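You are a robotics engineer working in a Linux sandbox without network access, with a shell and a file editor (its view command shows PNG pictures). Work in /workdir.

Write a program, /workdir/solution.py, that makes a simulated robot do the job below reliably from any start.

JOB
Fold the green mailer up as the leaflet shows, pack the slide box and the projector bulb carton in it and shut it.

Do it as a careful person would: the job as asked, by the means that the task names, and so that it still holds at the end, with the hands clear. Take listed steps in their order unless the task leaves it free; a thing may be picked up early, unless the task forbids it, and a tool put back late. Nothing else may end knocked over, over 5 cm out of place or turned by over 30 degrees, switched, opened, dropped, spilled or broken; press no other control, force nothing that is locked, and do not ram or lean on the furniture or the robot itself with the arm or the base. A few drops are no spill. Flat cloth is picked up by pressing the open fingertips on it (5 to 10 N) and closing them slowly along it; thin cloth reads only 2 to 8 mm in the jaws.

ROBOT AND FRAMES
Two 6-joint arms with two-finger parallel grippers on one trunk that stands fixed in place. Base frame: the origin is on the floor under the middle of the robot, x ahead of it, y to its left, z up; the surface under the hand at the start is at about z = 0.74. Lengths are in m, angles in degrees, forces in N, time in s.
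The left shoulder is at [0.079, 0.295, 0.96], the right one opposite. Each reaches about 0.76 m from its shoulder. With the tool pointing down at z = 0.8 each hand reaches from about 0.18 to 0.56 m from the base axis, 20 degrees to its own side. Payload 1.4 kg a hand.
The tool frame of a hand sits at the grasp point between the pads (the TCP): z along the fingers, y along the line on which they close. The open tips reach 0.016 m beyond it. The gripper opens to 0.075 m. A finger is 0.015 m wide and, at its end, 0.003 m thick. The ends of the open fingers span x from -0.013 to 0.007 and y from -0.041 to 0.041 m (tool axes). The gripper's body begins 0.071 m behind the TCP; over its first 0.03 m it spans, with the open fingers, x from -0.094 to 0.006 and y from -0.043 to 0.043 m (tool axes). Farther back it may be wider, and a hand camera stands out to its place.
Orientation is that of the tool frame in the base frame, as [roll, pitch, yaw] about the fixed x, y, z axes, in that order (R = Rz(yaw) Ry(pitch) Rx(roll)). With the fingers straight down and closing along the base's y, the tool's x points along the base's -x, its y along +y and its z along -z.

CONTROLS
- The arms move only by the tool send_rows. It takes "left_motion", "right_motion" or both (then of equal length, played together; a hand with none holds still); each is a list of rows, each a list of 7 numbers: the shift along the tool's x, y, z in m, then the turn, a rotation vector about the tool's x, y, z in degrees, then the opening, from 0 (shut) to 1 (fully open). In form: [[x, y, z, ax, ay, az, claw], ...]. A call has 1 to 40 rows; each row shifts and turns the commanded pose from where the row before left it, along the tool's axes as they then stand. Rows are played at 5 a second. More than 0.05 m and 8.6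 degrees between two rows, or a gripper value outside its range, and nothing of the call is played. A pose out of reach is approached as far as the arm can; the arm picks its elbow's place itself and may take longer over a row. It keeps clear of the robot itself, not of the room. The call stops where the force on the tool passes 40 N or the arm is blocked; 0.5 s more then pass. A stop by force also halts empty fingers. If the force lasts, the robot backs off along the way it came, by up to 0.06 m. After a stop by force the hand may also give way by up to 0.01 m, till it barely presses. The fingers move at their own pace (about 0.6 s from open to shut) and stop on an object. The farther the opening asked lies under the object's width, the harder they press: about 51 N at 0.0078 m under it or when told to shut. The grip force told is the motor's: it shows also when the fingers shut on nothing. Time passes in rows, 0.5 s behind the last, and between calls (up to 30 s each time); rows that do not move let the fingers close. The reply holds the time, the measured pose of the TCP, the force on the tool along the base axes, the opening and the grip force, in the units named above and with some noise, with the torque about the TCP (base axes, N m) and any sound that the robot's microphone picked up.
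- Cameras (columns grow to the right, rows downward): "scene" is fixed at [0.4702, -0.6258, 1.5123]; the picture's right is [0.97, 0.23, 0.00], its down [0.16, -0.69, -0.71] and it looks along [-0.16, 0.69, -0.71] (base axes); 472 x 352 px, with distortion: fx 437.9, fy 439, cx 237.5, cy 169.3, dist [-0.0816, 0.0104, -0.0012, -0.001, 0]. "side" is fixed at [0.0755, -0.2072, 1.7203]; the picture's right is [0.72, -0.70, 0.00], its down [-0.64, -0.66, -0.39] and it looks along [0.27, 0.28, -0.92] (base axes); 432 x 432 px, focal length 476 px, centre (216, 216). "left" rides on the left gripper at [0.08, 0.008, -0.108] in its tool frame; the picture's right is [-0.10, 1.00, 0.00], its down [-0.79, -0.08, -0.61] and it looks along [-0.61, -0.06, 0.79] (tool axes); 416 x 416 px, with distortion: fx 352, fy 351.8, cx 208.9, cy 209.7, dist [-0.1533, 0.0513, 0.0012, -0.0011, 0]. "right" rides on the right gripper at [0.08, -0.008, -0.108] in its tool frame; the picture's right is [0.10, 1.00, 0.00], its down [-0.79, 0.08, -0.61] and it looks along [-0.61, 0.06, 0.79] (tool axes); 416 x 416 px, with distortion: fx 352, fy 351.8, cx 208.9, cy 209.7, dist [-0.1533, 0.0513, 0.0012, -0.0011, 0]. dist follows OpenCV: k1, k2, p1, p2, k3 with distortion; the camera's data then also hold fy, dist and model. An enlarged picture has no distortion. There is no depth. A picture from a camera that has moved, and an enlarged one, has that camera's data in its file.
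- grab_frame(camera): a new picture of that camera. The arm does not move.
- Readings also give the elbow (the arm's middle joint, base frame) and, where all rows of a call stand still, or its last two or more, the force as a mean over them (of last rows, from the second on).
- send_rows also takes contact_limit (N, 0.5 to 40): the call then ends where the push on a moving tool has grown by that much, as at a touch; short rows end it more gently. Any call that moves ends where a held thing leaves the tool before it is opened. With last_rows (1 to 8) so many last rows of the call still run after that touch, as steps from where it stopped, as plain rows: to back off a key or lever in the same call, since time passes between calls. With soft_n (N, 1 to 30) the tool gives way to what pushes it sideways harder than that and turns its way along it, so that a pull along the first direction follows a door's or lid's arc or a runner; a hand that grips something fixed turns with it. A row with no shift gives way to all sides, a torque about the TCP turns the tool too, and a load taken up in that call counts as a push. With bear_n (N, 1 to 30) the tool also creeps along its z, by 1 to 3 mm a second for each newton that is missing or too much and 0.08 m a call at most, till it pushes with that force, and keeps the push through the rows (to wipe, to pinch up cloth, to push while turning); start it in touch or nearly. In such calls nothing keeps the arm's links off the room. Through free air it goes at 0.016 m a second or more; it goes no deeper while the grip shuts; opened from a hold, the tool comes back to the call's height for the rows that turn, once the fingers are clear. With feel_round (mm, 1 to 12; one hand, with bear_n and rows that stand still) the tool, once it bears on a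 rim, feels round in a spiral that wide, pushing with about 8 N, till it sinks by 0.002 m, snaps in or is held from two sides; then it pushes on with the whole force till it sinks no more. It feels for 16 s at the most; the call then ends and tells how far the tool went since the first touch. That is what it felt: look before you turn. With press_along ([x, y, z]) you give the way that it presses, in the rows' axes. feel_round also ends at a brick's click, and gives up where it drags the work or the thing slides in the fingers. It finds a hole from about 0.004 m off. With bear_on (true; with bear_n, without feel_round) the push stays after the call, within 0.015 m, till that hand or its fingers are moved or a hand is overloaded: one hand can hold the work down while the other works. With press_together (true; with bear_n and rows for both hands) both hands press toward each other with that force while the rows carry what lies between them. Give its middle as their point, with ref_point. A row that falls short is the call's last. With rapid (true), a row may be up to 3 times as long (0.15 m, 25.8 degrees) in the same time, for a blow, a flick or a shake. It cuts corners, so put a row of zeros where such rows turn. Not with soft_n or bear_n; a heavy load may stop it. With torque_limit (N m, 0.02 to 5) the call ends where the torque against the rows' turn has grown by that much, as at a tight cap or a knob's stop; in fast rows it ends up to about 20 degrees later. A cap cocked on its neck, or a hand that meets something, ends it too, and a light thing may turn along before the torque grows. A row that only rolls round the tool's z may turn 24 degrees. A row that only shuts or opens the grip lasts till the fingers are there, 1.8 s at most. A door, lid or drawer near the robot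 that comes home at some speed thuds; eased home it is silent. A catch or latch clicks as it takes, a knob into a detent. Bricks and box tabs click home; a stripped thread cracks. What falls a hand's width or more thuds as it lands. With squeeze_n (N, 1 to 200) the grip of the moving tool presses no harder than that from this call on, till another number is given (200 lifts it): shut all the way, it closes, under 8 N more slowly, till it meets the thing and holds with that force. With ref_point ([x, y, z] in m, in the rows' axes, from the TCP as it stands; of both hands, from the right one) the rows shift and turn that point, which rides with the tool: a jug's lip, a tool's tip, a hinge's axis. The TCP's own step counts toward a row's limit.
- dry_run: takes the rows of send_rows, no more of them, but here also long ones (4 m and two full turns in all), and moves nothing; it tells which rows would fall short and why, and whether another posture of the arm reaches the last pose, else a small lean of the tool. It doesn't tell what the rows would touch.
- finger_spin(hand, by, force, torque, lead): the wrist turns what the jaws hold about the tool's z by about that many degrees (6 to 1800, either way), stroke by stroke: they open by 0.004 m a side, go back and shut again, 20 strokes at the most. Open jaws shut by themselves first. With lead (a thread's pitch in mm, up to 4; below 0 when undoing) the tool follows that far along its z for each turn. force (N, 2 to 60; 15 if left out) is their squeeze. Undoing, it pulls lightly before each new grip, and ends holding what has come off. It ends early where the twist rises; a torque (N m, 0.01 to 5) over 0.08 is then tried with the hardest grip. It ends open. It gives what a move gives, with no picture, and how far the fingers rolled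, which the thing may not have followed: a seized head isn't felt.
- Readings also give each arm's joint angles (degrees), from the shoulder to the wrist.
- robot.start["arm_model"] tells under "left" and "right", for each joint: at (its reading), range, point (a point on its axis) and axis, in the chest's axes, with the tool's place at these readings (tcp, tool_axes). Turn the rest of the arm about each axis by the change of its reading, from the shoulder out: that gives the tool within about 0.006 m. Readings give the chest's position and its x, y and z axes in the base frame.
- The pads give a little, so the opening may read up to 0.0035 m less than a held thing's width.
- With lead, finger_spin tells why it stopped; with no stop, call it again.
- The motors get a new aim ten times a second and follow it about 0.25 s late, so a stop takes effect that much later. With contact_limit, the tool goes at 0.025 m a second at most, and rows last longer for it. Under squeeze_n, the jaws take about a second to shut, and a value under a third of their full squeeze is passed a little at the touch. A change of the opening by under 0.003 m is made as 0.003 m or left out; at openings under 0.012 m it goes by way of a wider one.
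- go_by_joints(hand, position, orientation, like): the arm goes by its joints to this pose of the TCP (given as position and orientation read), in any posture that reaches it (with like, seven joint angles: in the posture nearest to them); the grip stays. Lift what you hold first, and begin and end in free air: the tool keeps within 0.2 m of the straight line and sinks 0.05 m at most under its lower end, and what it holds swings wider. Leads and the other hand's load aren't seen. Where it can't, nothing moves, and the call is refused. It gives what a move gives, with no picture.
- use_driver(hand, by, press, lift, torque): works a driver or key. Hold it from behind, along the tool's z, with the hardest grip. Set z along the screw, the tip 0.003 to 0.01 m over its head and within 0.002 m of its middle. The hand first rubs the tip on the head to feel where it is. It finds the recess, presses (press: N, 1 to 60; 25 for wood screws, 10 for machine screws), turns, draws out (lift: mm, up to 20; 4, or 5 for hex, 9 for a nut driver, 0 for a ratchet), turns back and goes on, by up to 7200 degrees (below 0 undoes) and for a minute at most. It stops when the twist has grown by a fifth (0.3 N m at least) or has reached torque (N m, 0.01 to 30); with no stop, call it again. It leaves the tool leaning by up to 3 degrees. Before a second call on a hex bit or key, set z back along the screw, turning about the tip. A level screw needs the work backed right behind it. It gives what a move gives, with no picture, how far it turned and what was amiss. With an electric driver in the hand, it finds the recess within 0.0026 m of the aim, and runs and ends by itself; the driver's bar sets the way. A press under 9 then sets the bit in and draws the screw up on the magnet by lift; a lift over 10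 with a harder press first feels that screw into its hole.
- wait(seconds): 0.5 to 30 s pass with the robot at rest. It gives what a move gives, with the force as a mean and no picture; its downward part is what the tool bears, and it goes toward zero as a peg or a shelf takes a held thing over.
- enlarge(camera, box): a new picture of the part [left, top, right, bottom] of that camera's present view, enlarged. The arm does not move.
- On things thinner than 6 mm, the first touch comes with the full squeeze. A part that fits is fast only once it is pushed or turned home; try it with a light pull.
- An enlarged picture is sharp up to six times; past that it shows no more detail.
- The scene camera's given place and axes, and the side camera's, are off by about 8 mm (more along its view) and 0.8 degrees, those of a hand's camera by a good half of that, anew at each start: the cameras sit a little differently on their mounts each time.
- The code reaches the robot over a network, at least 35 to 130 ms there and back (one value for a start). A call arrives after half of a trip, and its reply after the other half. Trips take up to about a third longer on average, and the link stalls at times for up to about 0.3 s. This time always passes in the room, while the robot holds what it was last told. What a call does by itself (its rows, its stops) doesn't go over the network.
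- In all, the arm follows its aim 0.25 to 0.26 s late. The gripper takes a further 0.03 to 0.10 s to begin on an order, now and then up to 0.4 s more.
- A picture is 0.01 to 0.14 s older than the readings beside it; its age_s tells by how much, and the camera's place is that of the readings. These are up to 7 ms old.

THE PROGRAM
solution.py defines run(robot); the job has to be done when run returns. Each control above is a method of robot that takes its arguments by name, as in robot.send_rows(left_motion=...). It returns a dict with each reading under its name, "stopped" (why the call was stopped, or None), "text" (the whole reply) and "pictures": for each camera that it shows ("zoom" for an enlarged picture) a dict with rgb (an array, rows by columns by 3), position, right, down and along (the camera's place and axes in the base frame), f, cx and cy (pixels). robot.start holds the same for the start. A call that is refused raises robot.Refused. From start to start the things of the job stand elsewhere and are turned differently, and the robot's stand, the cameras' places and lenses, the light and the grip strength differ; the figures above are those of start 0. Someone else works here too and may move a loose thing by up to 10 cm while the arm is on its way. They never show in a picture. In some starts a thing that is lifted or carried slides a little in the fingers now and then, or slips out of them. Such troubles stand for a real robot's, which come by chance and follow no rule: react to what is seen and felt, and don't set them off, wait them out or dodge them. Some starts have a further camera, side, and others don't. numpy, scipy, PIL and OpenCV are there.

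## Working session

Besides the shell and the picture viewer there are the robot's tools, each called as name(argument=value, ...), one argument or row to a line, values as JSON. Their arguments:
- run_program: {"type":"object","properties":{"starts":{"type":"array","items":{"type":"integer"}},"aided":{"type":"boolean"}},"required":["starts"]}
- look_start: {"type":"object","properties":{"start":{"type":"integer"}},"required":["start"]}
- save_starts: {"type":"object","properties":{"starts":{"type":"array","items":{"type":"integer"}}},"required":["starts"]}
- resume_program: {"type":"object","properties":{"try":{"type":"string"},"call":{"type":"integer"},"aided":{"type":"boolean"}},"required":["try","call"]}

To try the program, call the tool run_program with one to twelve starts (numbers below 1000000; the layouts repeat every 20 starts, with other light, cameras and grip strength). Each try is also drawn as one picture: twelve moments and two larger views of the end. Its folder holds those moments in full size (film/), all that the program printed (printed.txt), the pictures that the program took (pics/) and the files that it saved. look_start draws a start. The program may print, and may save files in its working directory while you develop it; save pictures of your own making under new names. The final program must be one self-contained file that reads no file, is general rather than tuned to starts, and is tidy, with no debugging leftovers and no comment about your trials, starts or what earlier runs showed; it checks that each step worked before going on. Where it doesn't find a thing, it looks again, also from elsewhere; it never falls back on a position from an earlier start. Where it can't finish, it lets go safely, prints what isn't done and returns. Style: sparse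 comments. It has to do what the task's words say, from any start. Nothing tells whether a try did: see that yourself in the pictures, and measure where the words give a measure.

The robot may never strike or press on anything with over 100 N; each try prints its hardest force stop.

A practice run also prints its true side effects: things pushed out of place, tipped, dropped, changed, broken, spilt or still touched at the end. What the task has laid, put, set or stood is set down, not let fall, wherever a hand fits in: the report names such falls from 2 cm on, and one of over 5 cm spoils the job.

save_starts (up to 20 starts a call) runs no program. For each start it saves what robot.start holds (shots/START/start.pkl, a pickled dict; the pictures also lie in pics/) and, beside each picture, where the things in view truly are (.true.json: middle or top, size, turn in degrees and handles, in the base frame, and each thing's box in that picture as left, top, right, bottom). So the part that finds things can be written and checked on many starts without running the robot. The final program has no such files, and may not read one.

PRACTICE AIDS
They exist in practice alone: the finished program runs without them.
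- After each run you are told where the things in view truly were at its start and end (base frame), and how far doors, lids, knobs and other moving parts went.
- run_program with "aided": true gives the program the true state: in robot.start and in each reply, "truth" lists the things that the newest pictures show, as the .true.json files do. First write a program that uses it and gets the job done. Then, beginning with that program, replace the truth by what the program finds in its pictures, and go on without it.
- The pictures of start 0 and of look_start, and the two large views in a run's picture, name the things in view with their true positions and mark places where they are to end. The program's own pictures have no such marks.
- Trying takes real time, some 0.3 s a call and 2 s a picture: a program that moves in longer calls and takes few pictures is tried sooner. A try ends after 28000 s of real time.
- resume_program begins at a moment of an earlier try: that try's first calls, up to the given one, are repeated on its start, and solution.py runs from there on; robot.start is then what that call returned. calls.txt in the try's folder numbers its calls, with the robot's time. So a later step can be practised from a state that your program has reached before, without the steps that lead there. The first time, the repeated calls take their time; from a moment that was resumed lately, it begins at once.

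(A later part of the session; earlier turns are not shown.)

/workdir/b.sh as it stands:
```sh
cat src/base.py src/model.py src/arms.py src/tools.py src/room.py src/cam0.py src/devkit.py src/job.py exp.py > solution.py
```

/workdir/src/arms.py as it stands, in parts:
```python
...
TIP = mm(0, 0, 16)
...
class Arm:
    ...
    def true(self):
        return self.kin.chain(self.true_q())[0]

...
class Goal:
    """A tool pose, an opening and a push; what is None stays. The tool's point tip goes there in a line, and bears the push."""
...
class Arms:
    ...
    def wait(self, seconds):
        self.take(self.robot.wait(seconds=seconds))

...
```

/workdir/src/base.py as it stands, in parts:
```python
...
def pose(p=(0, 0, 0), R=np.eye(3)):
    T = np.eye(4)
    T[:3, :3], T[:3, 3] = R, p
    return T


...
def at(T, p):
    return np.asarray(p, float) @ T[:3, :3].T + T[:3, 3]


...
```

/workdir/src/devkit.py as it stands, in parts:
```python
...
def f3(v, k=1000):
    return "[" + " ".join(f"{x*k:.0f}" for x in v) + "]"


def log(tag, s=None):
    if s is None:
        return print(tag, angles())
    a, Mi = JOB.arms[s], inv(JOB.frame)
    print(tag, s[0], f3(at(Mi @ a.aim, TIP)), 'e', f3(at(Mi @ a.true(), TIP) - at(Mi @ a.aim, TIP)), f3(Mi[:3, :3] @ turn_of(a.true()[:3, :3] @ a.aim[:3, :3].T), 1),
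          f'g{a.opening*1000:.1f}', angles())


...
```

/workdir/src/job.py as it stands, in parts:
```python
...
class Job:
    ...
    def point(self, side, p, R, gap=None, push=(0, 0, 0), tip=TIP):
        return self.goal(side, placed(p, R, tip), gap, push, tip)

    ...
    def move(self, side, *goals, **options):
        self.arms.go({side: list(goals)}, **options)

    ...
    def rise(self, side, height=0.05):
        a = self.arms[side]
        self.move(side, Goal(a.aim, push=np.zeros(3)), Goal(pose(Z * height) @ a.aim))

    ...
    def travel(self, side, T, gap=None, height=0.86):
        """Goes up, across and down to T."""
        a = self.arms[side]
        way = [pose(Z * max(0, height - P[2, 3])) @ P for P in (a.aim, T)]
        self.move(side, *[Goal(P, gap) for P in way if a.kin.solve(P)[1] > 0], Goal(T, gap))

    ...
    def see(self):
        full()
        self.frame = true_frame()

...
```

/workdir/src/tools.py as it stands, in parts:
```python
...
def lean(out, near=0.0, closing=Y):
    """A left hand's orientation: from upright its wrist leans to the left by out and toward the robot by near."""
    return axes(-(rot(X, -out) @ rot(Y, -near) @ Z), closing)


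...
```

```bash
cd /workdir; cat src/base.py src/model.py src/arms.py src/tools.py
```

```text
import time

import cv2
import numpy as np
from scipy.optimize import least_squares
from scipy.spatial.transform import Rotation as Rot

X, Y, Z = np.eye(3)
SIDES = ("left", "right")


def unit(v):
    v = np.asarray(v, float)
    return v / np.sqrt(v @ v)


def rot(axis, deg):
    x, y, z = unit(axis)
    K, a = np.array([[0, -z, y], [z, 0, -x], [-y, x, 0]]), np.radians(deg)
    return np.eye(3) + np.sin(a) * K + (1 - np.cos(a)) * K @ K


def pose(p=(0, 0, 0), R=np.eye(3)):
    T = np.eye(4)
    T[:3, :3], T[:3, 3] = R, p
    return T


def inv(T):
    return pose(-T[:3, :3].T @ T[:3, 3], T[:3, :3].T)


def at(T, p):
    return np.asarray(p, float) @ T[:3, :3].T + T[:3, 3]


def about(point, axis, deg):
    R = rot(axis, deg)
    return pose(point - R @ np.asarray(point, float), R)


def turn_of(R):
    return Rot.from_matrix(R).as_rotvec(degrees=True)


def axes(z, y):
    """Tool orientation with the fingers along z, closing as nearly along y as they can."""
    z = unit(z)
    x = unit(np.cross(y, z))
    return np.column_stack([x, np.cross(z, x), z])


def blend(A, B, s):
    R = A[:3, :3] @ Rot.from_rotvec(s * turn_of(A[:3, :3].T @ B[:3, :3]), degrees=True).as_matrix()
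    return pose(A[:3, 3] + s * (B[:3, 3] - A[:3, 3]), R)


def swing(a, b, axis):
    """The angle about axis that takes a toward b."""
    return np.degrees(np.arctan2(np.cross(a, b) @ axis, a @ b - (a @ axis) * (b @ axis)))


class Kin:
    """One arm's kinematics in the base frame."""

    def __init__(self, model, chest):
        use = [0, 1, 3, 4, 5, 6]
        self.q0 = np.array(model["at"])[use]
        self.lo, self.hi = np.array(model["range"])[use].T
        self.point = p = np.array(model["point"])[use] + chest
        self.axis = a = np.array([unit(model["axis"][i]) for i in use])
        self.tool = pose(np.add(model["tcp"], chest), Rot.from_matrix(np.array(model["tool_axes"]).T).as_matrix())
        self.wrist = p[5] + (p[4] - p[5]) @ a[5] * a[5]

    def chain(self, q):
        """The tool's pose, and each joint's place and axis."""
        R, t, points, spins = np.eye(3), np.zeros(3), [], []
        for a, p, d in zip(self.axis, self.point, q - self.q0):
            points.append(R @ p + t)
            spins.append(R @ a)
            J = rot(a, d)
            R, t = R @ J, t + R @ (p - J @ p)
        return pose(t, R) @ self.tool, np.array(points), np.array(spins)

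    def solve(self, T):
        """Joint angles for the pose T, and the degrees to spare at the tightest joint (below 0: out of reach)."""
        p, a, w = self.point, self.axis, self.wrist
        D = T @ inv(self.tool)
        pan = swing(w - p[0], at(D, w) - p[0], a[0])
        D = about(p[0], a[0], -pan) @ D
        roll = D[:3, :3] @ a[5]
        bend = np.degrees(np.arccos(np.clip(roll @ a[1], -1, 1)) - np.arccos(a[5] @ a[1])) * np.sign(np.cross(a[1], a[5]) @ a[4])
        pitch = swing(rot(a[4], bend) @ a[5], roll, a[1])
        spin = swing(a[4], (rot(a[1], pitch) @ rot(a[4], bend)).T @ D[:3, :3] @ a[4], a[5])
        upper, fore = p[2] - p[1], p[3] - p[2]
        span = at(D, w) - rot(a[1], pitch) @ (w - p[3]) - p[1]
        cosine = (span @ span - upper @ upper - fore @ fore) / (2 * np.linalg.norm(upper) * np.linalg.norm(fore))
        elbow = np.degrees(np.arccos(np.clip(cosine, -1, 1))) - swing(upper, fore, a[1])
        lift = swing(upper + rot(a[1], elbow) @ fore, span, a[1])
        q = (self.q0 + [pan, lift, elbow, pitch - lift - elbow, bend, spin] + 180) % 360 - 180
        return q, min((q - self.lo).min(), (self.hi - q).min(), 200 * (0.99 - cosine))


def mm(*v):
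    return np.array(v, float) / 1000


HALF = 0.0015


def blank():
    """The mailer's panels as name: (parent, hinge point, hinge axis, outline). Its x points to the lid, its y to the left."""
    def both(*half):
        return mm(*half, *[(u, -v) for u, v in half[::-1]])

    panels = {
        "base": (None, None, None, both((-51.7, 83.3), (51.7, 83.3))),
        "front": ("base", mm(-51.7, 0, 0), Y, both((-106.3, 0.1), (-109.2, 7.1), (-116.3, 10), (-116.3, 80), (-51.7, 80))),
        "back": ("base", mm(51.7, 0, 0), -Y, both((51.7, 80), (116.7, 80))),
        "lid": ("back", mm(116.7, 0, 0), -Y, both((116.7, 72), (216.5, 72))),
        "tuck": ("lid", mm(216.5, 0, 0), -Y, both((216.5, 67.5), (254.6, 67.5), (264.6, 64.8), (271.9, 57.5), (274.6, 47.5))),
    }
    ear = [(54.8, 80), (54.8, 123.6), (58.5, 127.2), (98.7, 127.2), (113, 101.7), (113.5, 80)]
    wing = [(119.5, 72), (122, 84.3), (126.8, 96.5), (134, 106.6), (145.4, 116.7), (161.6, 128), (190, 128), (208.5, 72)]
    for side, s in (("left", 1), ("right", -1)):
        for name, parent, hinge, outline in (
                ("front ear", "front", 80, [(-u, v) for u, v in ear]),
                ("back ear", "back", 80, ear),
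                ("wing", "lid", 72, wing),
                ("outer", "base", 83.3, [(-53, 83.3), (-53, 148.3), (53, 148.3), (53, 83.3)]),
                ("top", side + " outer", 148.3, [(-48.8, 148.3), (-48.7, 155.3), (48.7, 155.3), (48.8, 148.3)]),
                ("inner", side + " top", 155.3, [(-48.7, 155.3), (-46, 218.3), (46, 218.3), (48.7, 155.3)])):
            panels[side + " " + name] = (parent, mm(0, s * hinge, 0), s * X, mm(*outline) * [1, s])
    return panels


PANELS = blank()
CREASES = list(PANELS)[1:]


def panel_poses(frame, angle):
    out = {"base": frame}
    for name in CREASES:
        parent, point, axis, _ = PANELS[name]
        out[name] = out[parent] @ about(point, axis, angle[name]) if angle.get(name) else out[parent]
    return out


STIFF = np.array([80.0, 80, 80, 10, 10, 10])
FLEX = np.array([0, 0.01, 0.16, 0.33, 0, 0])
SLACK = np.array([0.13, 0.36, 0.16, 0.2, 0.23, 0.17])
FULL = 0.075
TIP = mm(0, 0, 16)


class Trouble(Exception):
    pass


class Arm:
    """One arm: turns true poses into commands, and readings into true poses."""

    def __init__(self, side, start):
        self.side = side
        self.kin = Kin(start["arm_model"][side], np.array(start["chest position"]))
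        self.offset, self.mount = np.zeros(6), np.eye(4)
        self.update(start)
        self.gap = self.opening
        self.resync()

    def resync(self):
        self.push, self.way, self.trim = np.zeros((3, 6))
        self.cmd, self.aim = self.read, self.true()
        self.aim_q = self.kin.solve(self.aim)[0]

    def update(self, reply):
        s = self.side
        self.read = pose(reply[s + "_position"], Rot.from_euler("xyz", reply[s + "_orientation"], degrees=True).as_matrix())
        self.q = self.kin.solve(self.read)[0]
        self.force = np.array(reply.get(s + "_mean force", reply[s + "_contact_force"]))
        self.opening = reply[s + "_finger_gap"]

    def torques(self, q, push):
        """Joint torques from the arm's weight, and from a push: a force and a torque at the TCP."""
        F, p, a = self.kin.chain(q)
        centres = np.array([p[0], (p[1] + p[2]) / 2, (p[2] + p[3]) / 2, p[4], p[5], at(F, [-0.04, 0, -0.08])])
        weights = 9.81 * np.array([0, 1.2, 1.0, 0.5, 0.4, 0.7])
        moment = np.cumsum((weights[:, None] * centres)[::-1], 0)[::-1] - np.cumsum(weights[::-1])[::-1, None] * p
        return (a * np.cross(moment, -Z)).sum(1), np.cross(a, F[:3, 3] - p) @ push[:3] + a @ push[3:]

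    def true_q(self):
        return self.q + self.offset + FLEX * np.subtract(*self.torques(self.q, self.push))

    def true(self):
        return self.kin.chain(self.true_q())[0]

    def row(self, T, gap, push):
        """The row that takes the tool to the true pose T, where it pushes with that force."""
        q, spare = self.kin.solve(T)
        if spare < 0:
            raise Trouble(f"the {self.side} hand cannot reach {T[:3, 3].round(3)} ({q.round()})")
        self.way = np.clip(self.way + (q - self.aim_q) / 0.08, -1, 1)
        weight, load = self.torques(q, push)
        cmd = self.kin.chain(q - self.offset - FLEX * (weight - load) + np.degrees(load / STIFF) + SLACK * self.way + self.trim)[0]
        D = inv(self.cmd) @ cmd
        self.aim, self.aim_q, self.gap, self.push, self.cmd = T, q, gap, push, cmd
        return [*map(float, D[:3, 3]), *map(float, turn_of(D[:3, :3])), float(np.clip(gap / FULL, 0, 1))]


class Goal:
    """A tool pose, an opening and a push; what is None stays. The tool's point tip goes there in a line, and bears the push."""

    def __init__(self, T=None, gap=None, push=None, tip=TIP, twist=0.0):
        self.T, self.gap, self.push, self.tip, self.twist = T, gap, push, tip, twist


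class Arms:
    def __init__(self, robot):
        self.robot, self.now = robot, robot.start
        self.arm = {s: Arm(s, robot.start) for s in SIDES}

    def __getitem__(self, side):
        return self.arm[side]

    def take(self, reply):
        self.now = reply
        for a in self.arm.values():
            a.update(reply)

    def wait(self, seconds):
        self.take(self.robot.wait(seconds=seconds))

    def go(self, paths, step=0.03, turn=7.5, rest=0, **options):
        """Moves the hands through their lists of goals, in step with each other."""
        paths = {s: p if isinstance(p, list) else [p] for s, p in paths.items()}
        rows = {s: [] for s in paths}
        for k in range(max(map(len, paths.values()))):
            legs, n = {}, 1
            for s, path in paths.items():
                a, g = self[s], path[k] if k < len(path) else Goal()
                A, B = a.aim @ pose(g.tip), (a.aim if g.T is None else g.T) @ pose(g.tip)
                push = a.push if g.push is None else np.r_[g.push, np.cross(B[:3, :3] @ g.tip, g.push) + g.twist * Z]
                legs[s] = (A, B, pose(-g.tip), np.r_[a.gap, a.push], np.r_[a.gap if g.gap is None else g.gap, push])
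                n = max(n, np.linalg.norm(B[:3, 3] - A[:3, 3]) / step, np.linalg.norm(turn_of(A[:3, :3].T @ B[:3, :3])) / turn,
                        np.linalg.norm(push - a.push) / 5)
            for f in np.linspace(0, 1, int(np.ceil(n - 1e-6)) + 1)[1:]:
                for s, (A, B, back, old, new) in legs.items():
                    mix = old + f * (new - old)
                    rows[s].append(self[s].row(blend(A, B, f) @ back, mix[0], mix[1:]))
        for r in rows.values():
            r += [[0.0] * 6 + r[-1][6:]] * rest
        if any(np.linalg.norm(r[:3]) > 0.049 or np.linalg.norm(r[3:6]) > 8.5 for rs in rows.values() for r in rs):
            options["rapid"] = True
        for i in range(0, len(next(iter(rows.values()))), 40):
            self.take(self.robot.send_rows(**{s + "_motion": r[i:i + 40] for s, r in rows.items()}, **options))
            short = [line for line in self.now["text"].split("\n") if "short" in line]
            if short or self.now["stopped"]:
                for s in rows:
                    self[s].resync()
                raise Trouble(f"a move ended early: {self.now['stopped'] or short[0]}")


MIRROR = np.diag([1.0, -1, 1, 1])


def other(side):
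    return SIDES[1 - SIDES.index(side)]


def lean(out, near=0.0, closing=Y):
    """A left hand's orientation: from upright its wrist leans to the left by out and toward the robot by near."""
    return axes(-(rot(X, -out) @ rot(Y, -near) @ Z), closing)


def placed(p, R, tip=TIP):
    """The tool pose that has its point tip at p, which is in mm."""
    return pose(mm(*p) - R @ tip, R)


def sided(side, T):
    return T if side == "left" else MIRROR @ T @ MIRROR


def aimed(tilt, bearing=0.0, roll=0.0):
    """A left hand's orientation: the wrist is tilted from upright toward the left, and from there by bearing toward the robot.
    With no roll the fingers close in the plane of the tilt; a roll of 90 has the camera under the hand."""
    return rot(Z, bearing) @ rot(X, -tilt) @ rot(Z, -roll) @ np.diag([-1.0, 1, -1])
```

```bash
cd /workdir; cat src/room.py src/cam0.py src/devkit.py
```

```text
TABLE = 0.74
SIZE = {"slide box": mm(100, 54, 19), "bulb carton": mm(85, 40, 19)}
HOME, WORK = pose([0.30, -0.01, TABLE + HALF]), pose([0.40, -0.01, TABLE + HALF])
PARK = {"left": pose([0.47, 0.295, TABLE]), "right": pose([0.51, -0.23, TABLE], rot(Z, 90))}


def rectangle(T, low, high):
    return at(T, [(low[0], low[1], 0), (high[0], low[1], 0), (high[0], high[1], 0), (low[0], high[1], 0)])


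def footprint(name, T, fingers=0.0):
    half = SIZE[name] / 2 + fingers * Y
    return rectangle(T, -half, half)


def sweep(A, B):
    """The ground that the flat mailer covers on its way from A to B."""
    return [at(blend(A, B, s), np.pad(p[3], ((0, 0), (0, 1)))) for s in np.linspace(0, 1, 12) for p in PANELS.values()]


ELBOW_ROOM = sweep(HOME, HOME) + [rectangle(HOME, mm(-130, -235), mm(165, 235)), rectangle(HOME, mm(60, 0), mm(230, 250))]


class Ground:
    """How far places on the table are from a set of outlines."""

    CELL, CORNER = 0.004, np.array([0, -0.7])

    def __init__(self, outlines):
        free = np.ones((350, 250), np.uint8)
        for outline in outlines:
            cv2.fillPoly(free, [self.cells(outline)], 0)
        self.room = self.CELL * cv2.distanceTransform(free, cv2.DIST_L2, 5)

    def cells(self, points):
        return np.clip((points[:, :2] - self.CORNER) / self.CELL + 0.5, 0, (249, 349)).astype(np.int32)

    def around(self, outline):
        edge = np.linspace(outline, np.roll(outline, 1, 0), 12).reshape(-1, 3)
        return self.room[tuple(self.cells(edge).T[::-1])].min()


def grasps(steep=False):
    """Tool poses in an item's frame, the best first."""
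    leans = ((0, 0), (12, 0)) if steep else ((12, 0), (0, 0), (25, 0), (-15, 0), (35, 0), (-30, 0), (12, 10), (12, -10), (30, 10), (30, -10), (-30, 10), (-30, -10))
    return [placed((0, 0, 7 + abs(pitch) / 10), rot(Z, yaw) @ rot(Y, -pitch) @ rot(X, roll) @ lean(0)) for pitch, roll in leans for yaw in (0, 180)]


def spots(side):
    """Places to put an item down, the best first."""
    best = PARK[side]
    all_ = [pose([x, y, TABLE], rot(Z, yaw)) for x in np.arange(0.325, 0.53, 0.015) for y in np.arange(-0.28, 0.3, 0.0125) for yaw in (0, 90)]
    return [best] + sorted(all_, key=lambda T: np.linalg.norm(T[:3, 3] - best[:3, 3]))


def project(cam, P):
    d = np.asarray(P, float) - cam["position"]
    z = d @ cam["along"]
    x, y = d @ cam["right"] / z, d @ cam["down"] / z
    if "dist" in cam:
        k1, k2, p1, p2, k3 = cam["dist"]
        r2 = x * x + y * y
        g = 1 + r2 * (k1 + r2 * (k2 + r2 * k3))
        x, y = x * g + 2 * p1 * x * y + p2 * (r2 + 2 * x * x), y * g + p1 * (r2 + 2 * y * y) + 2 * p2 * x * y
    return np.stack([cam["cx"] + cam["f"] * x, cam["cy"] + cam.get("fy", cam["f"]) * y], -1)


def zoom(robot, name, P, half):
    cam = robot.start["pictures"].get(name) or CAMS[name]
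    u, v = project(cam, P)
    r = cam["f"] * half / ((np.asarray(P) - cam["position"]) @ cam["along"])
    h, w = cam["rgb"].shape[:2]
    return robot.enlarge(camera=name, box=[int(max(0, u - r)), int(max(0, v - r)), int(min(w, u + r)), int(min(h, v + r))])


import pickle, glob, os
CAL = {18: {'left': [0.81, 0.56, -1.57, 1.56, 4.57, -1.37], 'right': [1.22, -0.5, -0.09, -1.26, 1.27, -0.28]},
       15: {'left': [-0.53, -0.36, -0.32, -1.53, -0.05, -1.85], 'right': [-0.09, -0.51, 0.12, -3.15, -1.98, -2.06]}}


class Counted:
    def __init__(self, robot, n=0):
        self.robot, self.n, self.start, self.Refused, self.truth, self.time = robot, n, robot.start, robot.Refused, robot.start.get('truth', []), robot.start['time']

    def __getattr__(self, name):
        def call(**k):
            self.n += 1
            r = getattr(self.robot, name)(**k)
            self.truth, self.time = r.get('truth', self.truth), r.get('time', self.time)
            return r
        return call


def nick(n):
    n = n.replace("green mailer", "").replace("wall", "").replace("flap", "").strip()
    return "".join(w[0].upper() if w in ("left", "right") else w[:2] for w in n.split())


def true_frame():
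    for t in RB.truth:
        if t["name"] == "green mailer":
            return pose([*t["centre"][:2], 0.7415], rot(Z, (t["yaw"] + 180) % 180 - 90))


def angles():
    s = " ".join(f"{nick(t['name'])}={t['now']:.0f}" for t in sorted(RB.truth, key=lambda t: t["name"]) if "now" in t and t["name"].startswith("green") and abs(t["now"]) > 0.6)
    m = [t for t in RB.truth if t["name"] == "green mailer"]
    return s + (f" | {m[0]['centre']} y{(m[0]['yaw']+180)%180-90:.0f} t{m[0]['tilt']}" if m else "")


def f3(v, k=1000):
    return "[" + " ".join(f"{x*k:.0f}" for x in v) + "]"


def log(tag, s=None):
    if s is None:
        return print(tag, angles())
    a, Mi = JOB.arms[s], inv(JOB.frame)
    print(tag, s[0], f3(at(Mi @ a.aim, TIP)), 'e', f3(at(Mi @ a.true(), TIP) - at(Mi @ a.aim, TIP)), f3(Mi[:3, :3] @ turn_of(a.true()[:3, :3] @ a.aim[:3, :3].T), 1),
          f'g{a.opening*1000:.1f}', angles())


def peek(p=(0, 0, 40), h=.2, cam='scene'):
    c = CAMS[cam]
    P = at(JOB.frame, np.array(p) / 1000)
    u, v = project(c, P)
    r = c["f"] * h / ((P - c["position"]) @ c["along"])
    H, W = c["rgb"].shape[:2]
    return RB.enlarge(camera=cam, box=[int(max(0, u - r)), int(max(0, v - r)), int(min(W, u + r)), int(min(H, v + r))])


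def full():
    RB.grab_frame(camera='side')
    T = {t['name']: t for t in RB.truth}
    peek()
    T.update({t['name']: t for t in RB.truth})
    RB.truth = list(T.values())


def save(name):
    arms = JOB.arms
    arms.wait(0.5)
    robot, now, jr = arms.robot, arms.now, JOB.robot
    arms.robot = JOB.robot = arms.now = None
    pickle.dump((RB.n, RB.time, name, CAMS, {k: v for k, v in JOB.__dict__.items() if k != 'arms'},
                 {s: {k: v for k, v in arms[s].__dict__.items() if k != 'kin'} for s in SIDES}, MODEL), open(f'ck_{name}.pkl', 'wb'))
    arms.robot, arms.now, JOB.robot = robot, now, jr
    print(f'== {name} done at call {RB.n}, t={RB.time:.0f}')


def begin(robot, cls):
    """Returns the name of the last stage that is done."""
    global RB, JOB, CAMS, MODEL
    done = None
    if robot.start['time'] > 0:
        best = None
        for f in sorted(glob.glob('/workdir/runs/*/ck_*.pkl'), reverse=True):
            ck = pickle.load(open(f, 'rb'))
            if abs(ck[1] - robot.start['time']) < 0.02 and all(np.abs(ck[5][s]['read'][:3, 3] - robot.start[s + '_position']).max() < 5e-4 for s in SIDES):
                best = ck
                break
        n, _, done, CAMS, job, arms, MODEL = best
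        robot.start['arm_model'] = MODEL
        RB = Counted(robot, n)
        JOB = cls(RB)
        JOB.__dict__.update({k: v for k, v in job.items() if k != 'robot'})
        for s in SIDES:
            JOB.arms[s].__dict__.update(arms[s])
            JOB.arms[s].push = np.r_[JOB.arms[s].push, 0, 0, 0][:6]
    else:
        RB, CAMS, MODEL = Counted(robot), robot.start['pictures'], robot.start['arm_model']
        JOB = cls(RB)
    return done
```

```bash
cd /workdir; cat src/job.py
```

```text
def pad(gap):
    """The inner corner of the outer finger's tip, as a point of a left hand."""
    return np.array([0, gap / 2, 0.016])


def behind(end, degrees, r, v, off):
    """The point off mm outside the back wall (end 1) or the front wall (end -1), r from its crease."""
    c, s = np.cos(np.radians(degrees)), np.sin(np.radians(degrees))
    return np.array([end * (51.7 + r * c + off * s), v, r * s - off * c])


def fold_force(end, degrees, r, rest=0.0, down=0.0):
    """What it takes to hold a wall there, plus a share of that toward the crease."""
    a = np.radians(degrees)
    force = 4.7 * np.clip(degrees - rest, 0, 0.45 * degrees + 3) / r
    return force * np.array([-end * (np.sin(a) + down * np.cos(a)), 0, np.cos(a) - down * np.sin(a)])


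class Job:
    def __init__(self, robot):
        self.robot, self.arms = robot, Arms(robot)
        self.frame = np.eye(4)
        self.angle = dict.fromkeys(CREASES, 0.0)

    def goal(self, side, T, gap=None, push=(0, 0, 0), tip=TIP):
        """A goal given for the left hand in the mailer's frame; the right hand takes its mirror image."""
        flip = np.array([1, 1 if side == "left" else -1, 1])
        return Goal(self.frame @ sided(side, T), gap, self.frame[:3, :3] @ (flip * push), flip * tip)

    def point(self, side, p, R, gap=None, push=(0, 0, 0), tip=TIP):
        return self.goal(side, placed(p, R, tip), gap, push, tip)

    def where(self, side, tip=TIP):
        """Where a point of the hand is, in mm and as a left hand would have it."""
        return 1000 * at(sided(side, inv(self.frame) @ self.arms[side].true()), tip)

    def move(self, side, *goals, **options):
        self.arms.go({side: list(goals)}, **options)

    def press(self, side, force=18):
        """Bears down where the hand is, as hard as its soft wrist allows."""
        a = self.arms[side]
        give = np.degrees(np.abs(a.torques(a.aim_q, np.r_[Z, np.cross(a.aim[:3, :3] @ TIP, Z)])[1] / STIFF)).max()
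        self.move(side, Goal(push=-Z * min(force, 10 / give)))
        print('press', min(force, 10 / give))

    def hold(self, side, u, v, R, gap=0.06):
        self.move(side, self.point(side, (u, v, 40), R, gap), self.point(side, (u, v, 14), R), step=0.025)
        self.move(side, self.point(side, (u, v, 2), R), step=0.004)
        self.press(side)
        self.held = (side, self.arms[side].true(), self.frame, self.arms[side].push[:3])

    def carried(self):
        """The mailer's frame, as it has given with the hand that holds it."""
        side, was, frame, _ = self.held
        now = self.arms[side].true()
        shift = (at(now, TIP) - at(was, TIP)) * [1, 1, 0]
        return pose(shift) @ about(at(was, TIP), Z, swing(was[:3, 1], now[:3, 1], Z)) @ frame

    def against(self, side, goals, **options):
        """Moves one hand while the holding hand takes up its push."""
        holder, was, _, bear = self.held
        braces = []
        for g in goals:
            level = g.push * [1, 1, 0]
            braces.append(Goal(push=bear - 0.7 * level, twist=-0.7 * np.cross(at(g.T, g.tip) - at(was, TIP), level)[2]))
        self.arms.go({side: goals, holder: braces}, **options)

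    def fold(self, side, end, finger, first, last, tip, off):
        """Takes a wall along its arc till the fingertip shows that it is there."""
        self.against(side, [finger(a) for a in np.linspace(first, last, 2 + int((last - first) / 8))])
        asked = last
        for _ in range(5):
            u, _, z = 1000 * at(sided(side, inv(self.carried()) @ self.arms[side].true()), tip)
            r = np.hypot(end * u - 51.7, z)
            angle = np.degrees(np.arctan2(z, end * u - 51.7) + np.arcsin(off / r))
            peek((60, 40, 60), 0.18)
            C = self.carried()
            log(f'fold {asked:.0f} {angle:.0f} r{r:.0f} {f3(C[:2, 3])} {np.degrees(np.arctan2(C[1, 0], C[0, 0])):.1f}', side)
            if last - angle < 2:
                break
            asked += min(last - angle, 12)
            self.against(side, [finger(asked)])

    def rise(self, side, height=0.05):
        a = self.arms[side]
        self.move(side, Goal(a.aim, push=np.zeros(3)), Goal(pose(Z * height) @ a.aim))

    def drag(self, side, target, R):
        a = self.arms[side]
        self.travel(side, self.point(side, (-10, 0, 14), R).T, 0.06)
        self.move(side, self.point(side, (-10, 0, 2), R), Goal(push=-9 * Z), step=0.004)
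        want = target @ inv(self.frame) @ a.true()
        goal = target @ inv(self.frame) @ a.aim
        for k in range(3):
            miss = (at(want, TIP) - at(a.true(), TIP)) * [1, 1, 0]
            askew = swing(a.true()[:3, 1], want[:3, 1], Z)
            print('drag', f3(miss), round(askew, 1), f3(turn_of(a.true()[:3, :3] @ a.aim[:3, :3].T), 1))
            if np.linalg.norm(miss) < 0.003 and abs(askew) < 1:
                break
            if k:
                goal = pose(0.8 * miss) @ about(at(goal, TIP), Z, askew) @ goal
            self.move(side, *([] if k else [Goal(push=3.5 * unit(miss) - 9 * Z)]), Goal(goal), step=0.012, turn=3)
        self.move(side, Goal(pose((at(a.true(), TIP) - at(a.aim, TIP)) * [1, 1, 0]) @ a.aim, push=-5 * Z))
        self.rise(side)

    def pry(self, side, u, v, inward, degrees, margin=5, out=0):
        """Lifts a flat flap. One fingertip stands beyond its crease, the other pad grips its edge, and the hand rocks over."""
        way = -1 if inward @ X > 0.5 else 1
        axis, upright = np.cross(Z, inward), rot(X, -out) @ axes(-Z, -way * inward)
        R, toe = rot(axis, -3) @ upright, pad(way * FULL)
        start = np.array([u, v, out / 9 - 1.5]) - margin * inward
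        foot = start + 75 * inward + 3 * Z
        self.move(side, self.point(side, start + 40 * Z, R, FULL, tip=toe), self.point(side, start + 10 * Z, R, tip=toe))
        self.move(side, self.point(side, start, R, tip=toe), self.point(side, start + 55 * inward + 2.5 * Z, R, push=-25 * Z, tip=pad(-way * 0.035)), step=0.004)
        log('pry0', side)

        def rocked(a):
            return self.point(side, foot, rot(axis, a) @ upright, 0.045, -22 * Z, pad(-way * (FULL - margin / 1000)))

        self.move(side, Goal(gap=0.045), rocked(1), turn=0.5, squeeze_n=8)
        log('pry1', side)
        self.move(side, rocked(4), rocked(degrees), turn=7, rest=8, squeeze_n=14)
        peek((u, v if side == "left" else -v, 20), 0.1)
        log('pry2', side)
        self.move(side, Goal(gap=self.arms[side].opening + 0.005, push=np.zeros(3)), Goal(pose(0.03 * Z) @ self.arms[side].aim), squeeze_n=200)
        self.see()
        log('pry3', side)

    def reaches(self, side, *poses):
        return all(self.arms[side].kin.solve(pose(Z * lift) @ T)[1] > 4 for T in poses for lift in (0, 0.07))

    def grasp(self, side, places, steep=False):
        return next((G for G in grasps(steep) if self.reaches(side, *(T @ G for T in places))), None)

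    def travel(self, side, T, gap=None, height=0.86):
        """Goes up, across and down to T."""
        a = self.arms[side]
        way = [pose(Z * max(0, height - P[2, 3])) @ P for P in (a.aim, T)]
        self.move(side, *[Goal(P, gap) for P in way if a.kin.solve(P)[1] > 0], Goal(T, gap))

    def pick(self, side, name, G):
        T, width = self.item[name] @ G, SIZE[name][1]
        self.travel(side, pose(0.04 * Z) @ T, min(FULL, width + 0.022))
        self.move(side, Goal(T), step=0.01)
        self.move(side, Goal(gap=0), rest=7, squeeze_n=15)
        log('picked', side)
        if abs(self.arms[side].opening - width) > 0.006:
            raise Trouble(f"the {name} is not in the hand")

    def put(self, side, name, T):
        self.move(side, Goal(pose(0.012 * Z) @ T), step=0.02)
        self.move(side, Goal(T, push=-2 * Z), step=0.004)
        log('put', side)
        self.move(side, Goal(gap=SIZE[name][1] + 0.005, push=np.zeros(3)), rest=2, squeeze_n=200)

    def clear(self, needed, wanted):
        """Takes the items off the ground that is needed, and if it can off the ground that is wanted later."""
        for name in self.item:
            side = "left" if self.item[name][1, 3] > 0 else "right"
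            if Ground(needed).around(footprint(name, self.item[name])) > 0.01 and self.grasp(side, [self.item[name]], True) is not None:
                continue
            others = [footprint(n, T, 0.02) for n, T in self.item.items() if n != name]
            options = ((spot, self.grasp(side, [self.item[name], spot]))
                       for ground in (Ground(needed + wanted + others), Ground(needed + others))
                       for place in spots(side) if ground.around(footprint(name, place)) > 0.014
                       for spot in (place, place @ pose(R=rot(Z, 180))))
            spot, G = next((o for o in options if o[1] is not None), (None, None))
            if spot is None:
                raise Trouble(f"there is no place for the {name}")
            self.pick(side, name, G)
            self.travel(side, pose(0.04 * Z) @ spot @ G, height=0.83)
            self.put(side, name, spot @ G)
            self.move(side, Goal(pose(0.07 * Z) @ spot @ G))
            self.item[name] = spot

    def survey(self):
        for s in SIDES:
            self.arms[s].offset = np.array(CAL[18][s])
            self.arms[s].resync()
        self.frame = true_frame()
        self.item = {n: pose([*t["centre"][:2], TABLE], rot(Z, t["yaw"])) for n in SIZE for t in RB.truth if t["name"].endswith(n)}

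    def see(self):
        full()
        self.frame = true_frame()

    def square(self):
        self.clear(sweep(self.frame, HOME), ELBOW_ROOM)
        self.clear(sweep(self.frame, HOME) + ELBOW_ROOM, [])
        self.drag("right", HOME, lean(15, 0, X))
        self.see()
        log('dragged')

    def pry_back(self):
        self.move("right", self.point("right", (0, 200, 100), lean(20, 0, X)))
        self.pry("left", 113, 107, -X, 48, 4)

    def raise_back(self):
        gap = 0.06
        tip = pad(gap)

        def finger(a, v=66):
            return self.point("left", behind(1, a, 55, v, 2), aimed(81, 5, np.clip(a - 42, 0, 62)), gap, fold_force(1, a, 55, 15), tip)

        self.move("left", self.point("left", (70, 165, 70), aimed(30, 25), gap, tip=tip), self.point("left", (105, 150, 25), aimed(72, 5), tip=tip))
        self.hold("right", -24, 62, lean(42, 0, X), 0.05)
        self.move("left", *[self.point("left", p, aimed(t, 5), tip=tip) for p, t in (((105, 135, 6), 72), ((105, 105, 10), 76), ((105, 66, 15), 80))], step=0.008)
        self.fold("left", 1, finger, 25, 98, tip, 2)
        self.arms.wait(5)
        away = [finger(80), finger(65), finger(50), finger(50, 150)]
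        for g in away:
            g.push = np.zeros(3)
        self.against("left", away)
        self.rise("right", 0.03)
        self.see()
        self.hold("right", -10, 155, lean(42, 0, X), 0.07)
        self.see()
        log('out', 'left')

    def over_back(self):
        def finger(a, v=64, off=6):
            R = aimed(*(np.interp(a, (50, 57, 70, 90, 110, 140), k) for k in ((80, 76, 70, 58, 50, 45), (-8, -18, -24, -35, -45, -50), (0, -5, -10, -3, 0, 0))))
            return self.point("left", behind(1, a, 52, v, off), R, 0, fold_force(1, a, 52, 55, np.interp(a, (70, 90), (0, 0.3))))

        self.move("left", finger(50, 150, 12), finger(50, 64, 8), step=0.02)
        peek((60, 40, 60), 0.18)
        log('in', 'left')
        self.fold("left", 1, finger, 57, 146, TIP, 7)
        self.arms.wait(10)
        away = [finger(a) for a in (130, 110, 90)] + [finger(75, 64, 10)]
        for g in away:
            g.push = np.zeros(3)
        self.against("left", away + [self.point("left", (90, 160, 70), aimed(55, -10))])
        self.see()
        log('out', 'left')

    def shift(self):
        self.rise("right", 0.1)
        self.move("left", self.point("left", (0, 230, 120), lean(20, 0, X)))
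        self.drag("right", WORK, lean(20, 0, X))
        self.see()
        log('shifted')
        self.move("right", self.point("right", (-10, 170, 80), lean(40, 0, X)))

    def pry_front(self):
        self.pry("left", -113.3, 88, X, 28, 4, 25)

    def fold_front(self):
        def finger(a, back=0):
            flank = np.radians(max(a, 76))
            p = behind(-1, a, 64.6, -45, 5 + back) + 12 * np.array([np.cos(flank), 0, -np.sin(flank)])
            force = fold_force(-1, a, 55, 10, np.interp(a, (10, 50, 80), (1.5, 0.7, 0.3)))
            return self.point("left", np.maximum(p, (-200, -100, 4)), lean(10, np.interp(a, (50, 150), (30, 20)), X), 0, force)

        self.hold("right", -10, 170, lean(42, 0, X), 0.07)
        self.travel("left", pose(-0.012 * X) @ finger(10).T, 0, 0.83)
        peek((-60, 0, 30), 0.15)
        log('front', 'left')
        self.move("left", *map(finger, range(10, 60, 6)))
        peek((-60, 0, 30), 0.15)
        log('front', 'left')
        self.fold("left", -1, finger, 60, 144, TIP, 6)
        self.arms.wait(10)
        away = [finger(a) for a in (130, 110, 90)] + [finger(75, 8)]
        for g in away:
            g.push = np.zeros(3)
        self.against("left", away)
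        self.rise("left", 0.06)
        self.see()
        log('out', 'left')

    STAGES = "survey square pry_back raise_back over_back shift pry_front fold_front".split()


def run(robot):
    done = begin(robot, Job)
    stages = Job.STAGES[Job.STAGES.index(done) + 1:] if done else Job.STAGES
    try:
        for name in stages:
            getattr(JOB, name)()
            save(name)
    except Trouble as e:
        print("TROUBLE", e)
        peek()
        log('end')
```

```bash
cd /workdir; ls runs | tail -5; ls runs/048_start18 runs/048_start18/*; cat runs/048_start18/calls.txt | tail -20; cat runs/048_start18/printed.txt; cat clr.py opt.py | head -150
```

```text
044_start18
045_start18
046_start18
047_start18
048_start18
runs/048_start18/calls.txt
runs/048_start18/ck_over_back.pkl
runs/048_start18/ck_shift.pkl
runs/048_start18/film.png
runs/048_start18/printed.txt
runs/048_start18/solution.py

runs/048_start18:
calls.txt
ck_over_back.pkl
ck_shift.pkl
film
film.png
pics
printed.txt
solution.py

runs/048_start18/film:
00_0s.png
01_12s.png
02_26s.png
03_32s.png
04_45s.png
05_59s.png
06_70s.png
07_82s.png
08_103s.png
09_110s.png
10_123s.png
11_131s.png

runs/048_start18/pics:
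059_zoom.json
059_zoom.png
061_zoom.json
061_zoom.png
065_side.json
065_side.png
066_zoom.json
066_zoom.png
078_side.json
078_side.png
080_zoom.json
080_zoom.png
086_zoom.json
086_zoom.png
47 103.1 s wait
48 106.1 s send_rows
49 106.3 s grab_frame
50 106.4 s enlarge
51 107.6 s wait
52 109.8 s send_rows
53 112.9 s send_rows
54 115.5 s send_rows
55 117.2 s send_rows
56 119.9 s send_rows
57 120.7 s send_rows
58 121.8 s send_rows
59 123.2 s send_rows
60 123.4 s grab_frame
61 123.5 s enlarge
62 125.5 s send_rows
63 126.6 s wait
64 128.7 s send_rows
65 130.8 s send_rows
66 130.9 s enlarge
in l [91 64 35] e [1 -0 1] [-0 0 0] g0.0 ba=52 Lbaea=1 Rbaea=-1 Rfrea=1 Rin=1 Rto=-1 | [0.304, -0.015, 0.742] y-2 t0
fold 146 146 r49 [305 -14] -2.4 l [12 64 34] e [5 3 -1] [1 -1 -0] g0.0 ba=137 Lbaea=-2 Lliwi=-1 li=-1 Rbaea=-3 Rfrea=1 Rin=1 Rto=-1 | [0.304, -0.015, 0.741] y-2 t0
out l [91 160 70] e [-0 2 2] [-0 0 -0] g0.0 Lbaea=-1 Lliwi=-1 Rbaea=-1 Rfrea=1 Rin=1 Rto=-1 | [0.303, -0.015, 0.741] y-2 t0
== over_back done at call 51, t=108
drag [97 5 -0] 2.0 [0 -0 -0]
drag [2 3 0] -0.2 [-0 0 0]
drag [1 2 0] 0.1 [-1 0 0]
shifted ba=71 Lbaea=-1 Lliwi=-1 Rbaea=-1 Rfrea=1 | [0.373, -0.01, 0.741] y-2 t0
== shift done at call 63, t=127
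TROUBLE a move ended early: stopped in row 8 (left hand): the force on the tool passed its limit at 40 N (the readings are from after the stop); the commanded pose is now the measured one
end Lbaea=-1 Rbaea=-1 Rfrea=1 Rin=1 Rto=-1 | [0.373, -0.01, 0.741] y-2 t0
import pickle
for f in ('base','model','arms'): exec(open(f'/workdir/src/{f}.py').read())
from scipy.spatial.distance import cdist
st=pickle.load(open('/workdir/shots/18/start.pkl','rb'))
K={s:Kin(st['arm_model'][s],np.array(st['chest position'])) for s in SIDES}
def line(a,b,r,step=8):
    a,b=np.array(a,float),np.array(b,float); n=max(2,int(np.linalg.norm(b-a)/step)+1)
    return np.c_[np.linspace(a,b,n),np.full(n,r)]
import functools
@functools.lru_cache(None)
def hand(gap,sign):
    P={}; f=[]; t0=[]
    for z,x0 in ((15,-5),(10,-11),(4,-17),(-3,-24),(-11,-32),(-20,-41),(-30,-52),(-40,-66),(-52,-96)):
        r=(2.5+.28*(16-z))/2
        for s in (1,-1): (t0 if z>5 else f).append(line([6-r,s*(gap/2+r),z],[x0+r,s*(gap/2+r),z],r))
    P['tip']=np.vstack(t0); P['finger']=np.vstack(f)
    w=max(44,gap/2+27)
    P['rail']=np.vstack([line([-91,y,z],[-1,y,z],7,10) for y in np.linspace(-37,37,7) for z in (-67,-81)]+[line([-91,s*(w-5),-65],[-1,s*(w-5),-65],5,10) for s in (1,-1)])
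    P['box']=line([-85,-5,-97],[-85,5,-97],12)
    P['cyl']=line([-44,0,-100],[-44,0,-170],29,15)
    P['cam']=np.vstack([line([-15,0,-122],[80,8*sign,-122],6),line([88,8*sign,-121],[88,8*sign,-121],18)])
    return {k:v/1000 for k,v in P.items()}
def body(s,T,gap):
    k=K[s]; q,m=k.solve(T); F,p,a=k.chain(q)
    P={n:np.c_[at(T,v[:,:3]),v[:,3]] for n,v in hand(round(gap*1000),1 if s=='left' else -1).items()}
    w=at(T,[-.044,0,-.166])
    P['m5']=line(w*1e3,(w+a[4]*.042)*1e3,30,15)/1e3
    P['j4']=line(p[3]*1e3,p[4]*1e3,32,15)/1e3
    P['fore']=line(p[2]*1e3,p[3]*1e3,32,15)/1e3
    return P,q,m
def poly_d(Q,O):
    A,B=O,np.roll(O,-1,0); E=B-A; D=Q[:,None]-A
    t=np.clip((D*E).sum(2)/(E*E).sum(1),0,1); d=np.linalg.norm(D-t[...,None]*E,axis=2).min(1)
    c=((A[:,1]>Q[:,1:])!=(B[:,1]>Q[:,1:]))&(Q[:,:1]<A[:,0]+(Q[:,1:]-A[:,1])*E[:,0]/np.where(E[:,1]==0,1e-12,E[:,1]))
    return np.where(c.sum(1)%2,0,d)
def dists(P,frame,ang):
    out={}; names=list(P); S=np.vstack([P[n] for n in names]); idx=np.cumsum([0]+[len(P[n]) for n in names[:-1]])
    def put(k,d):
        for n,v in zip(names,np.minimum.reduceat(d-S[:,3],idx)): out[n,k]=v*1000
    for k,T in panel_poses(frame,ang).items():
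        if abs(T[2,2]-1)<1e-6 and T[2,3]<.742: continue
        Q=at(inv(T),S[:,:3]); put(k,np.hypot(poly_d(Q[:,:2],PANELS[k][3]),Q[:,2])-HALF)
    put('table',S[:,2]-.743)
    d=np.maximum(np.array([-1,-1,.80])-S[:,:3],S[:,:3]-[.16,1,.89]); put('plate',np.linalg.norm(np.maximum(d,0),axis=1)+np.minimum(d.max(1),0))
    return out
def report(tag,frame,ang,hands,below=12,skip=('tip',)):
    B={}; s=tag
    for side,(T,gap) in hands.items():
        P,q,m=body(side,T,gap); B[side]=P; d=dists(P,frame,ang)
        s+=f" | {side[0]} q{q.round().astype(int).tolist()} sp{m:.0f} "+" ".join(f"{a}/{b.replace('left ','L').replace('right ','R')}:{v:.0f}" for (a,b),v in sorted(d.items(),key=lambda kv:kv[1]) if v<below and a not in skip)
    if len(B)==2:
        d={(i,j):(cdist(a[:,:3],b[:,:3])-a[:,3:]-b[:,3]).min()*1000 for i,a in B['left'].items() for j,b in B['right'].items()}
        k=min(d,key=d.get); s+=f" | LR {k[0]}/{k[1]}:{d[k]:.0f}"
    print(s)
exec(open('/workdir/clr.py').read()); exec(open('/workdir/src/tools.py').read())
from scipy.optimize import minimize
def pad(g): return np.array([0,g/2,.016])
def score(par,p,ang,gap,tip,frames,ok,side='left',full=False):
    R=aimed(*par); worst=1e9; why=None
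    for i,M in enumerate(frames):
        T=M@sided(side,placed(p,R,tip))
        if i==0:
            P,q,m=body(side,T,gap); d=dists(P,M,ang)
            for (a,b),v in d.items():
                if a=='tip' and b!='table' and not b.endswith('wing'): continue
                if a in('finger','tip') and b in ok: v+=ok[b]
                if v<worst: worst,why=v,(a,b)
        else: q,m=K[side].solve(T)
        if m<worst: worst,why=m,('ik',i,q.round().astype(int).tolist())
    return (worst,why) if full else -worst
def best(p,ang,gap,tip,frames,ok,starts,cap=12,side='left'):
    out=[]
    for s in starts:
        f=lambda x:max(score(x,p,ang,gap,tip,frames,ok,side),-cap)+.01*np.abs(x-s).sum()
        r=minimize(f,s,method='Nelder-Mead',options=dict(initial_simplex=np.array(s)+np.r_[[[0,0,0]],np.eye(3)*12],maxfev=90))
        out.append((r.fun,r.x))
    x=min(out,key=lambda o:o[0])[1]; w,why=score(x,p,ang,gap,tip,frames,ok,side,True)
    return f"{x.round().astype(int).tolist()} {w:.0f} {why}"
def behind(th,r,v,off=5):
    c,s=np.cos(np.radians(th)),np.sin(np.radians(th))
    return (51.7+r*c+off*s,v,r*s-off*c)
```

View /workdir/start0/pics/000_scene.png

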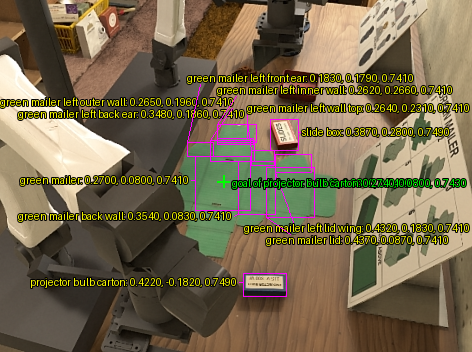

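View /workdir/runs/048_start18/film.png

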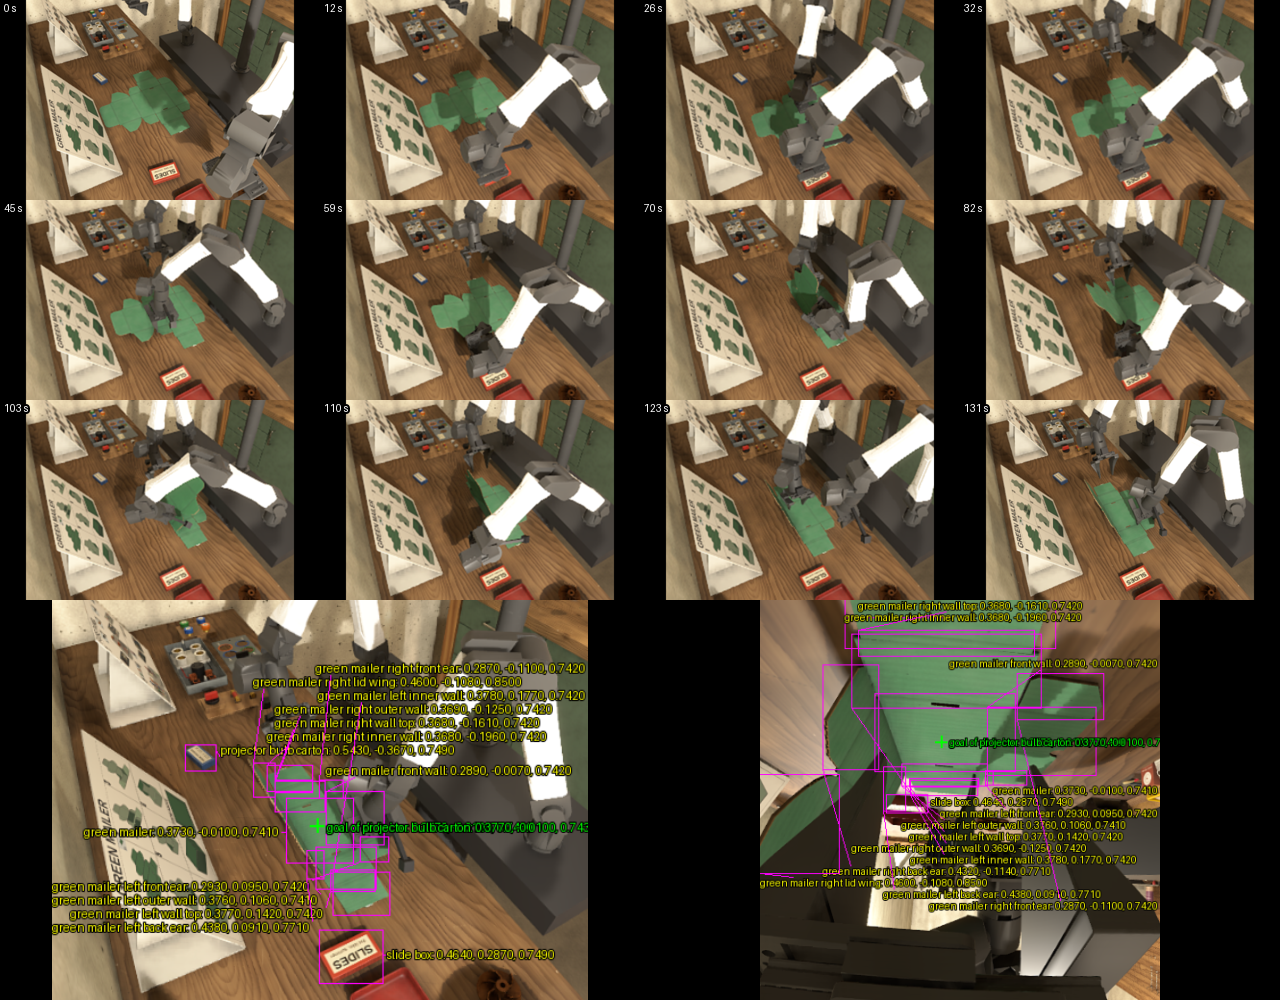

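```bash
cd /workdir; cat d5.py; ls v; ls pics | head
```

```text
exec(open('/workdir/opt.py').read())
for x0 in (.37,.40):
  M=pose([x0,-.01,.7415])
  for v,lam in ((100,0),(100,15),(100,25),(100,35),(70,25)):
    for ph in (-3,35,48):
      R=rot(Y,ph)@lean(lam,0,X)
      T=M@placed((-42,v,2),R,pad(.07))
      report(f'{x0} v{v} l{lam} {ph}',M,{'back':85,'front':max(ph,0)},{'left':(T,.07)},8,('tip','finger'))
a.png
b.png
c.txt
cal_011_start15.pkl
cal_011_start18.pkl
dry.pkl
scene.png
side.png
```

```bash
cd /workdir; cat > exp.py <<'E'
def test(self):
    self.rise("right", 0.1)
    self.move("left", self.point("left", (0, 230, 120), lean(20, 0, X)))
    for k in range(3):
        self.see(); log(f'rest t={RB.time:.0f}')
        self.arms.wait(10)
    a = self.arms["right"]
    for ln, N, st, dx in ((20, 9, .012, .04), (20, 9, .004, -.04), (0, 9, .012, .04), (0, 4, .012, -.04), (10, 16, .012, .04), (20, 4, .012, .04)):
        R = lean(ln, 0, X)
        self.travel("right", self.point("right", (-15, 0, 14), R).T, 0.04, 0.78)
        self.move("right", self.point("right", (-15, 0, 2), R), Goal(push=-N * Z), step=0.004)
        p0, f0 = at(a.true(), TIP), self.frame[:3, 3]
        fz = a.force
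        self.move("right", Goal(push=0.4 * N * np.sign(dx) * X - N * Z), Goal(pose(dx * X) @ a.aim), step=st)
        p1 = at(a.true(), TIP)
        fz1 = a.force
        self.move("right", Goal(pose((at(a.true(), TIP) - at(a.aim, TIP)) * [1, 1, 0]) @ a.aim, push=-N / 2 * Z))
        self.rise("right", 0.02)
        self.see()
        log(f'l{ln} N{N} st{st} hand {f3(p1 - p0)} blank {f3(self.frame[:3, 3] - f0)} F {fz} {fz1}')
Job.test = test
Job.STAGES = "survey square pry_back raise_back over_back test".split()
E
sh b.sh
```

```text
(no output)
```

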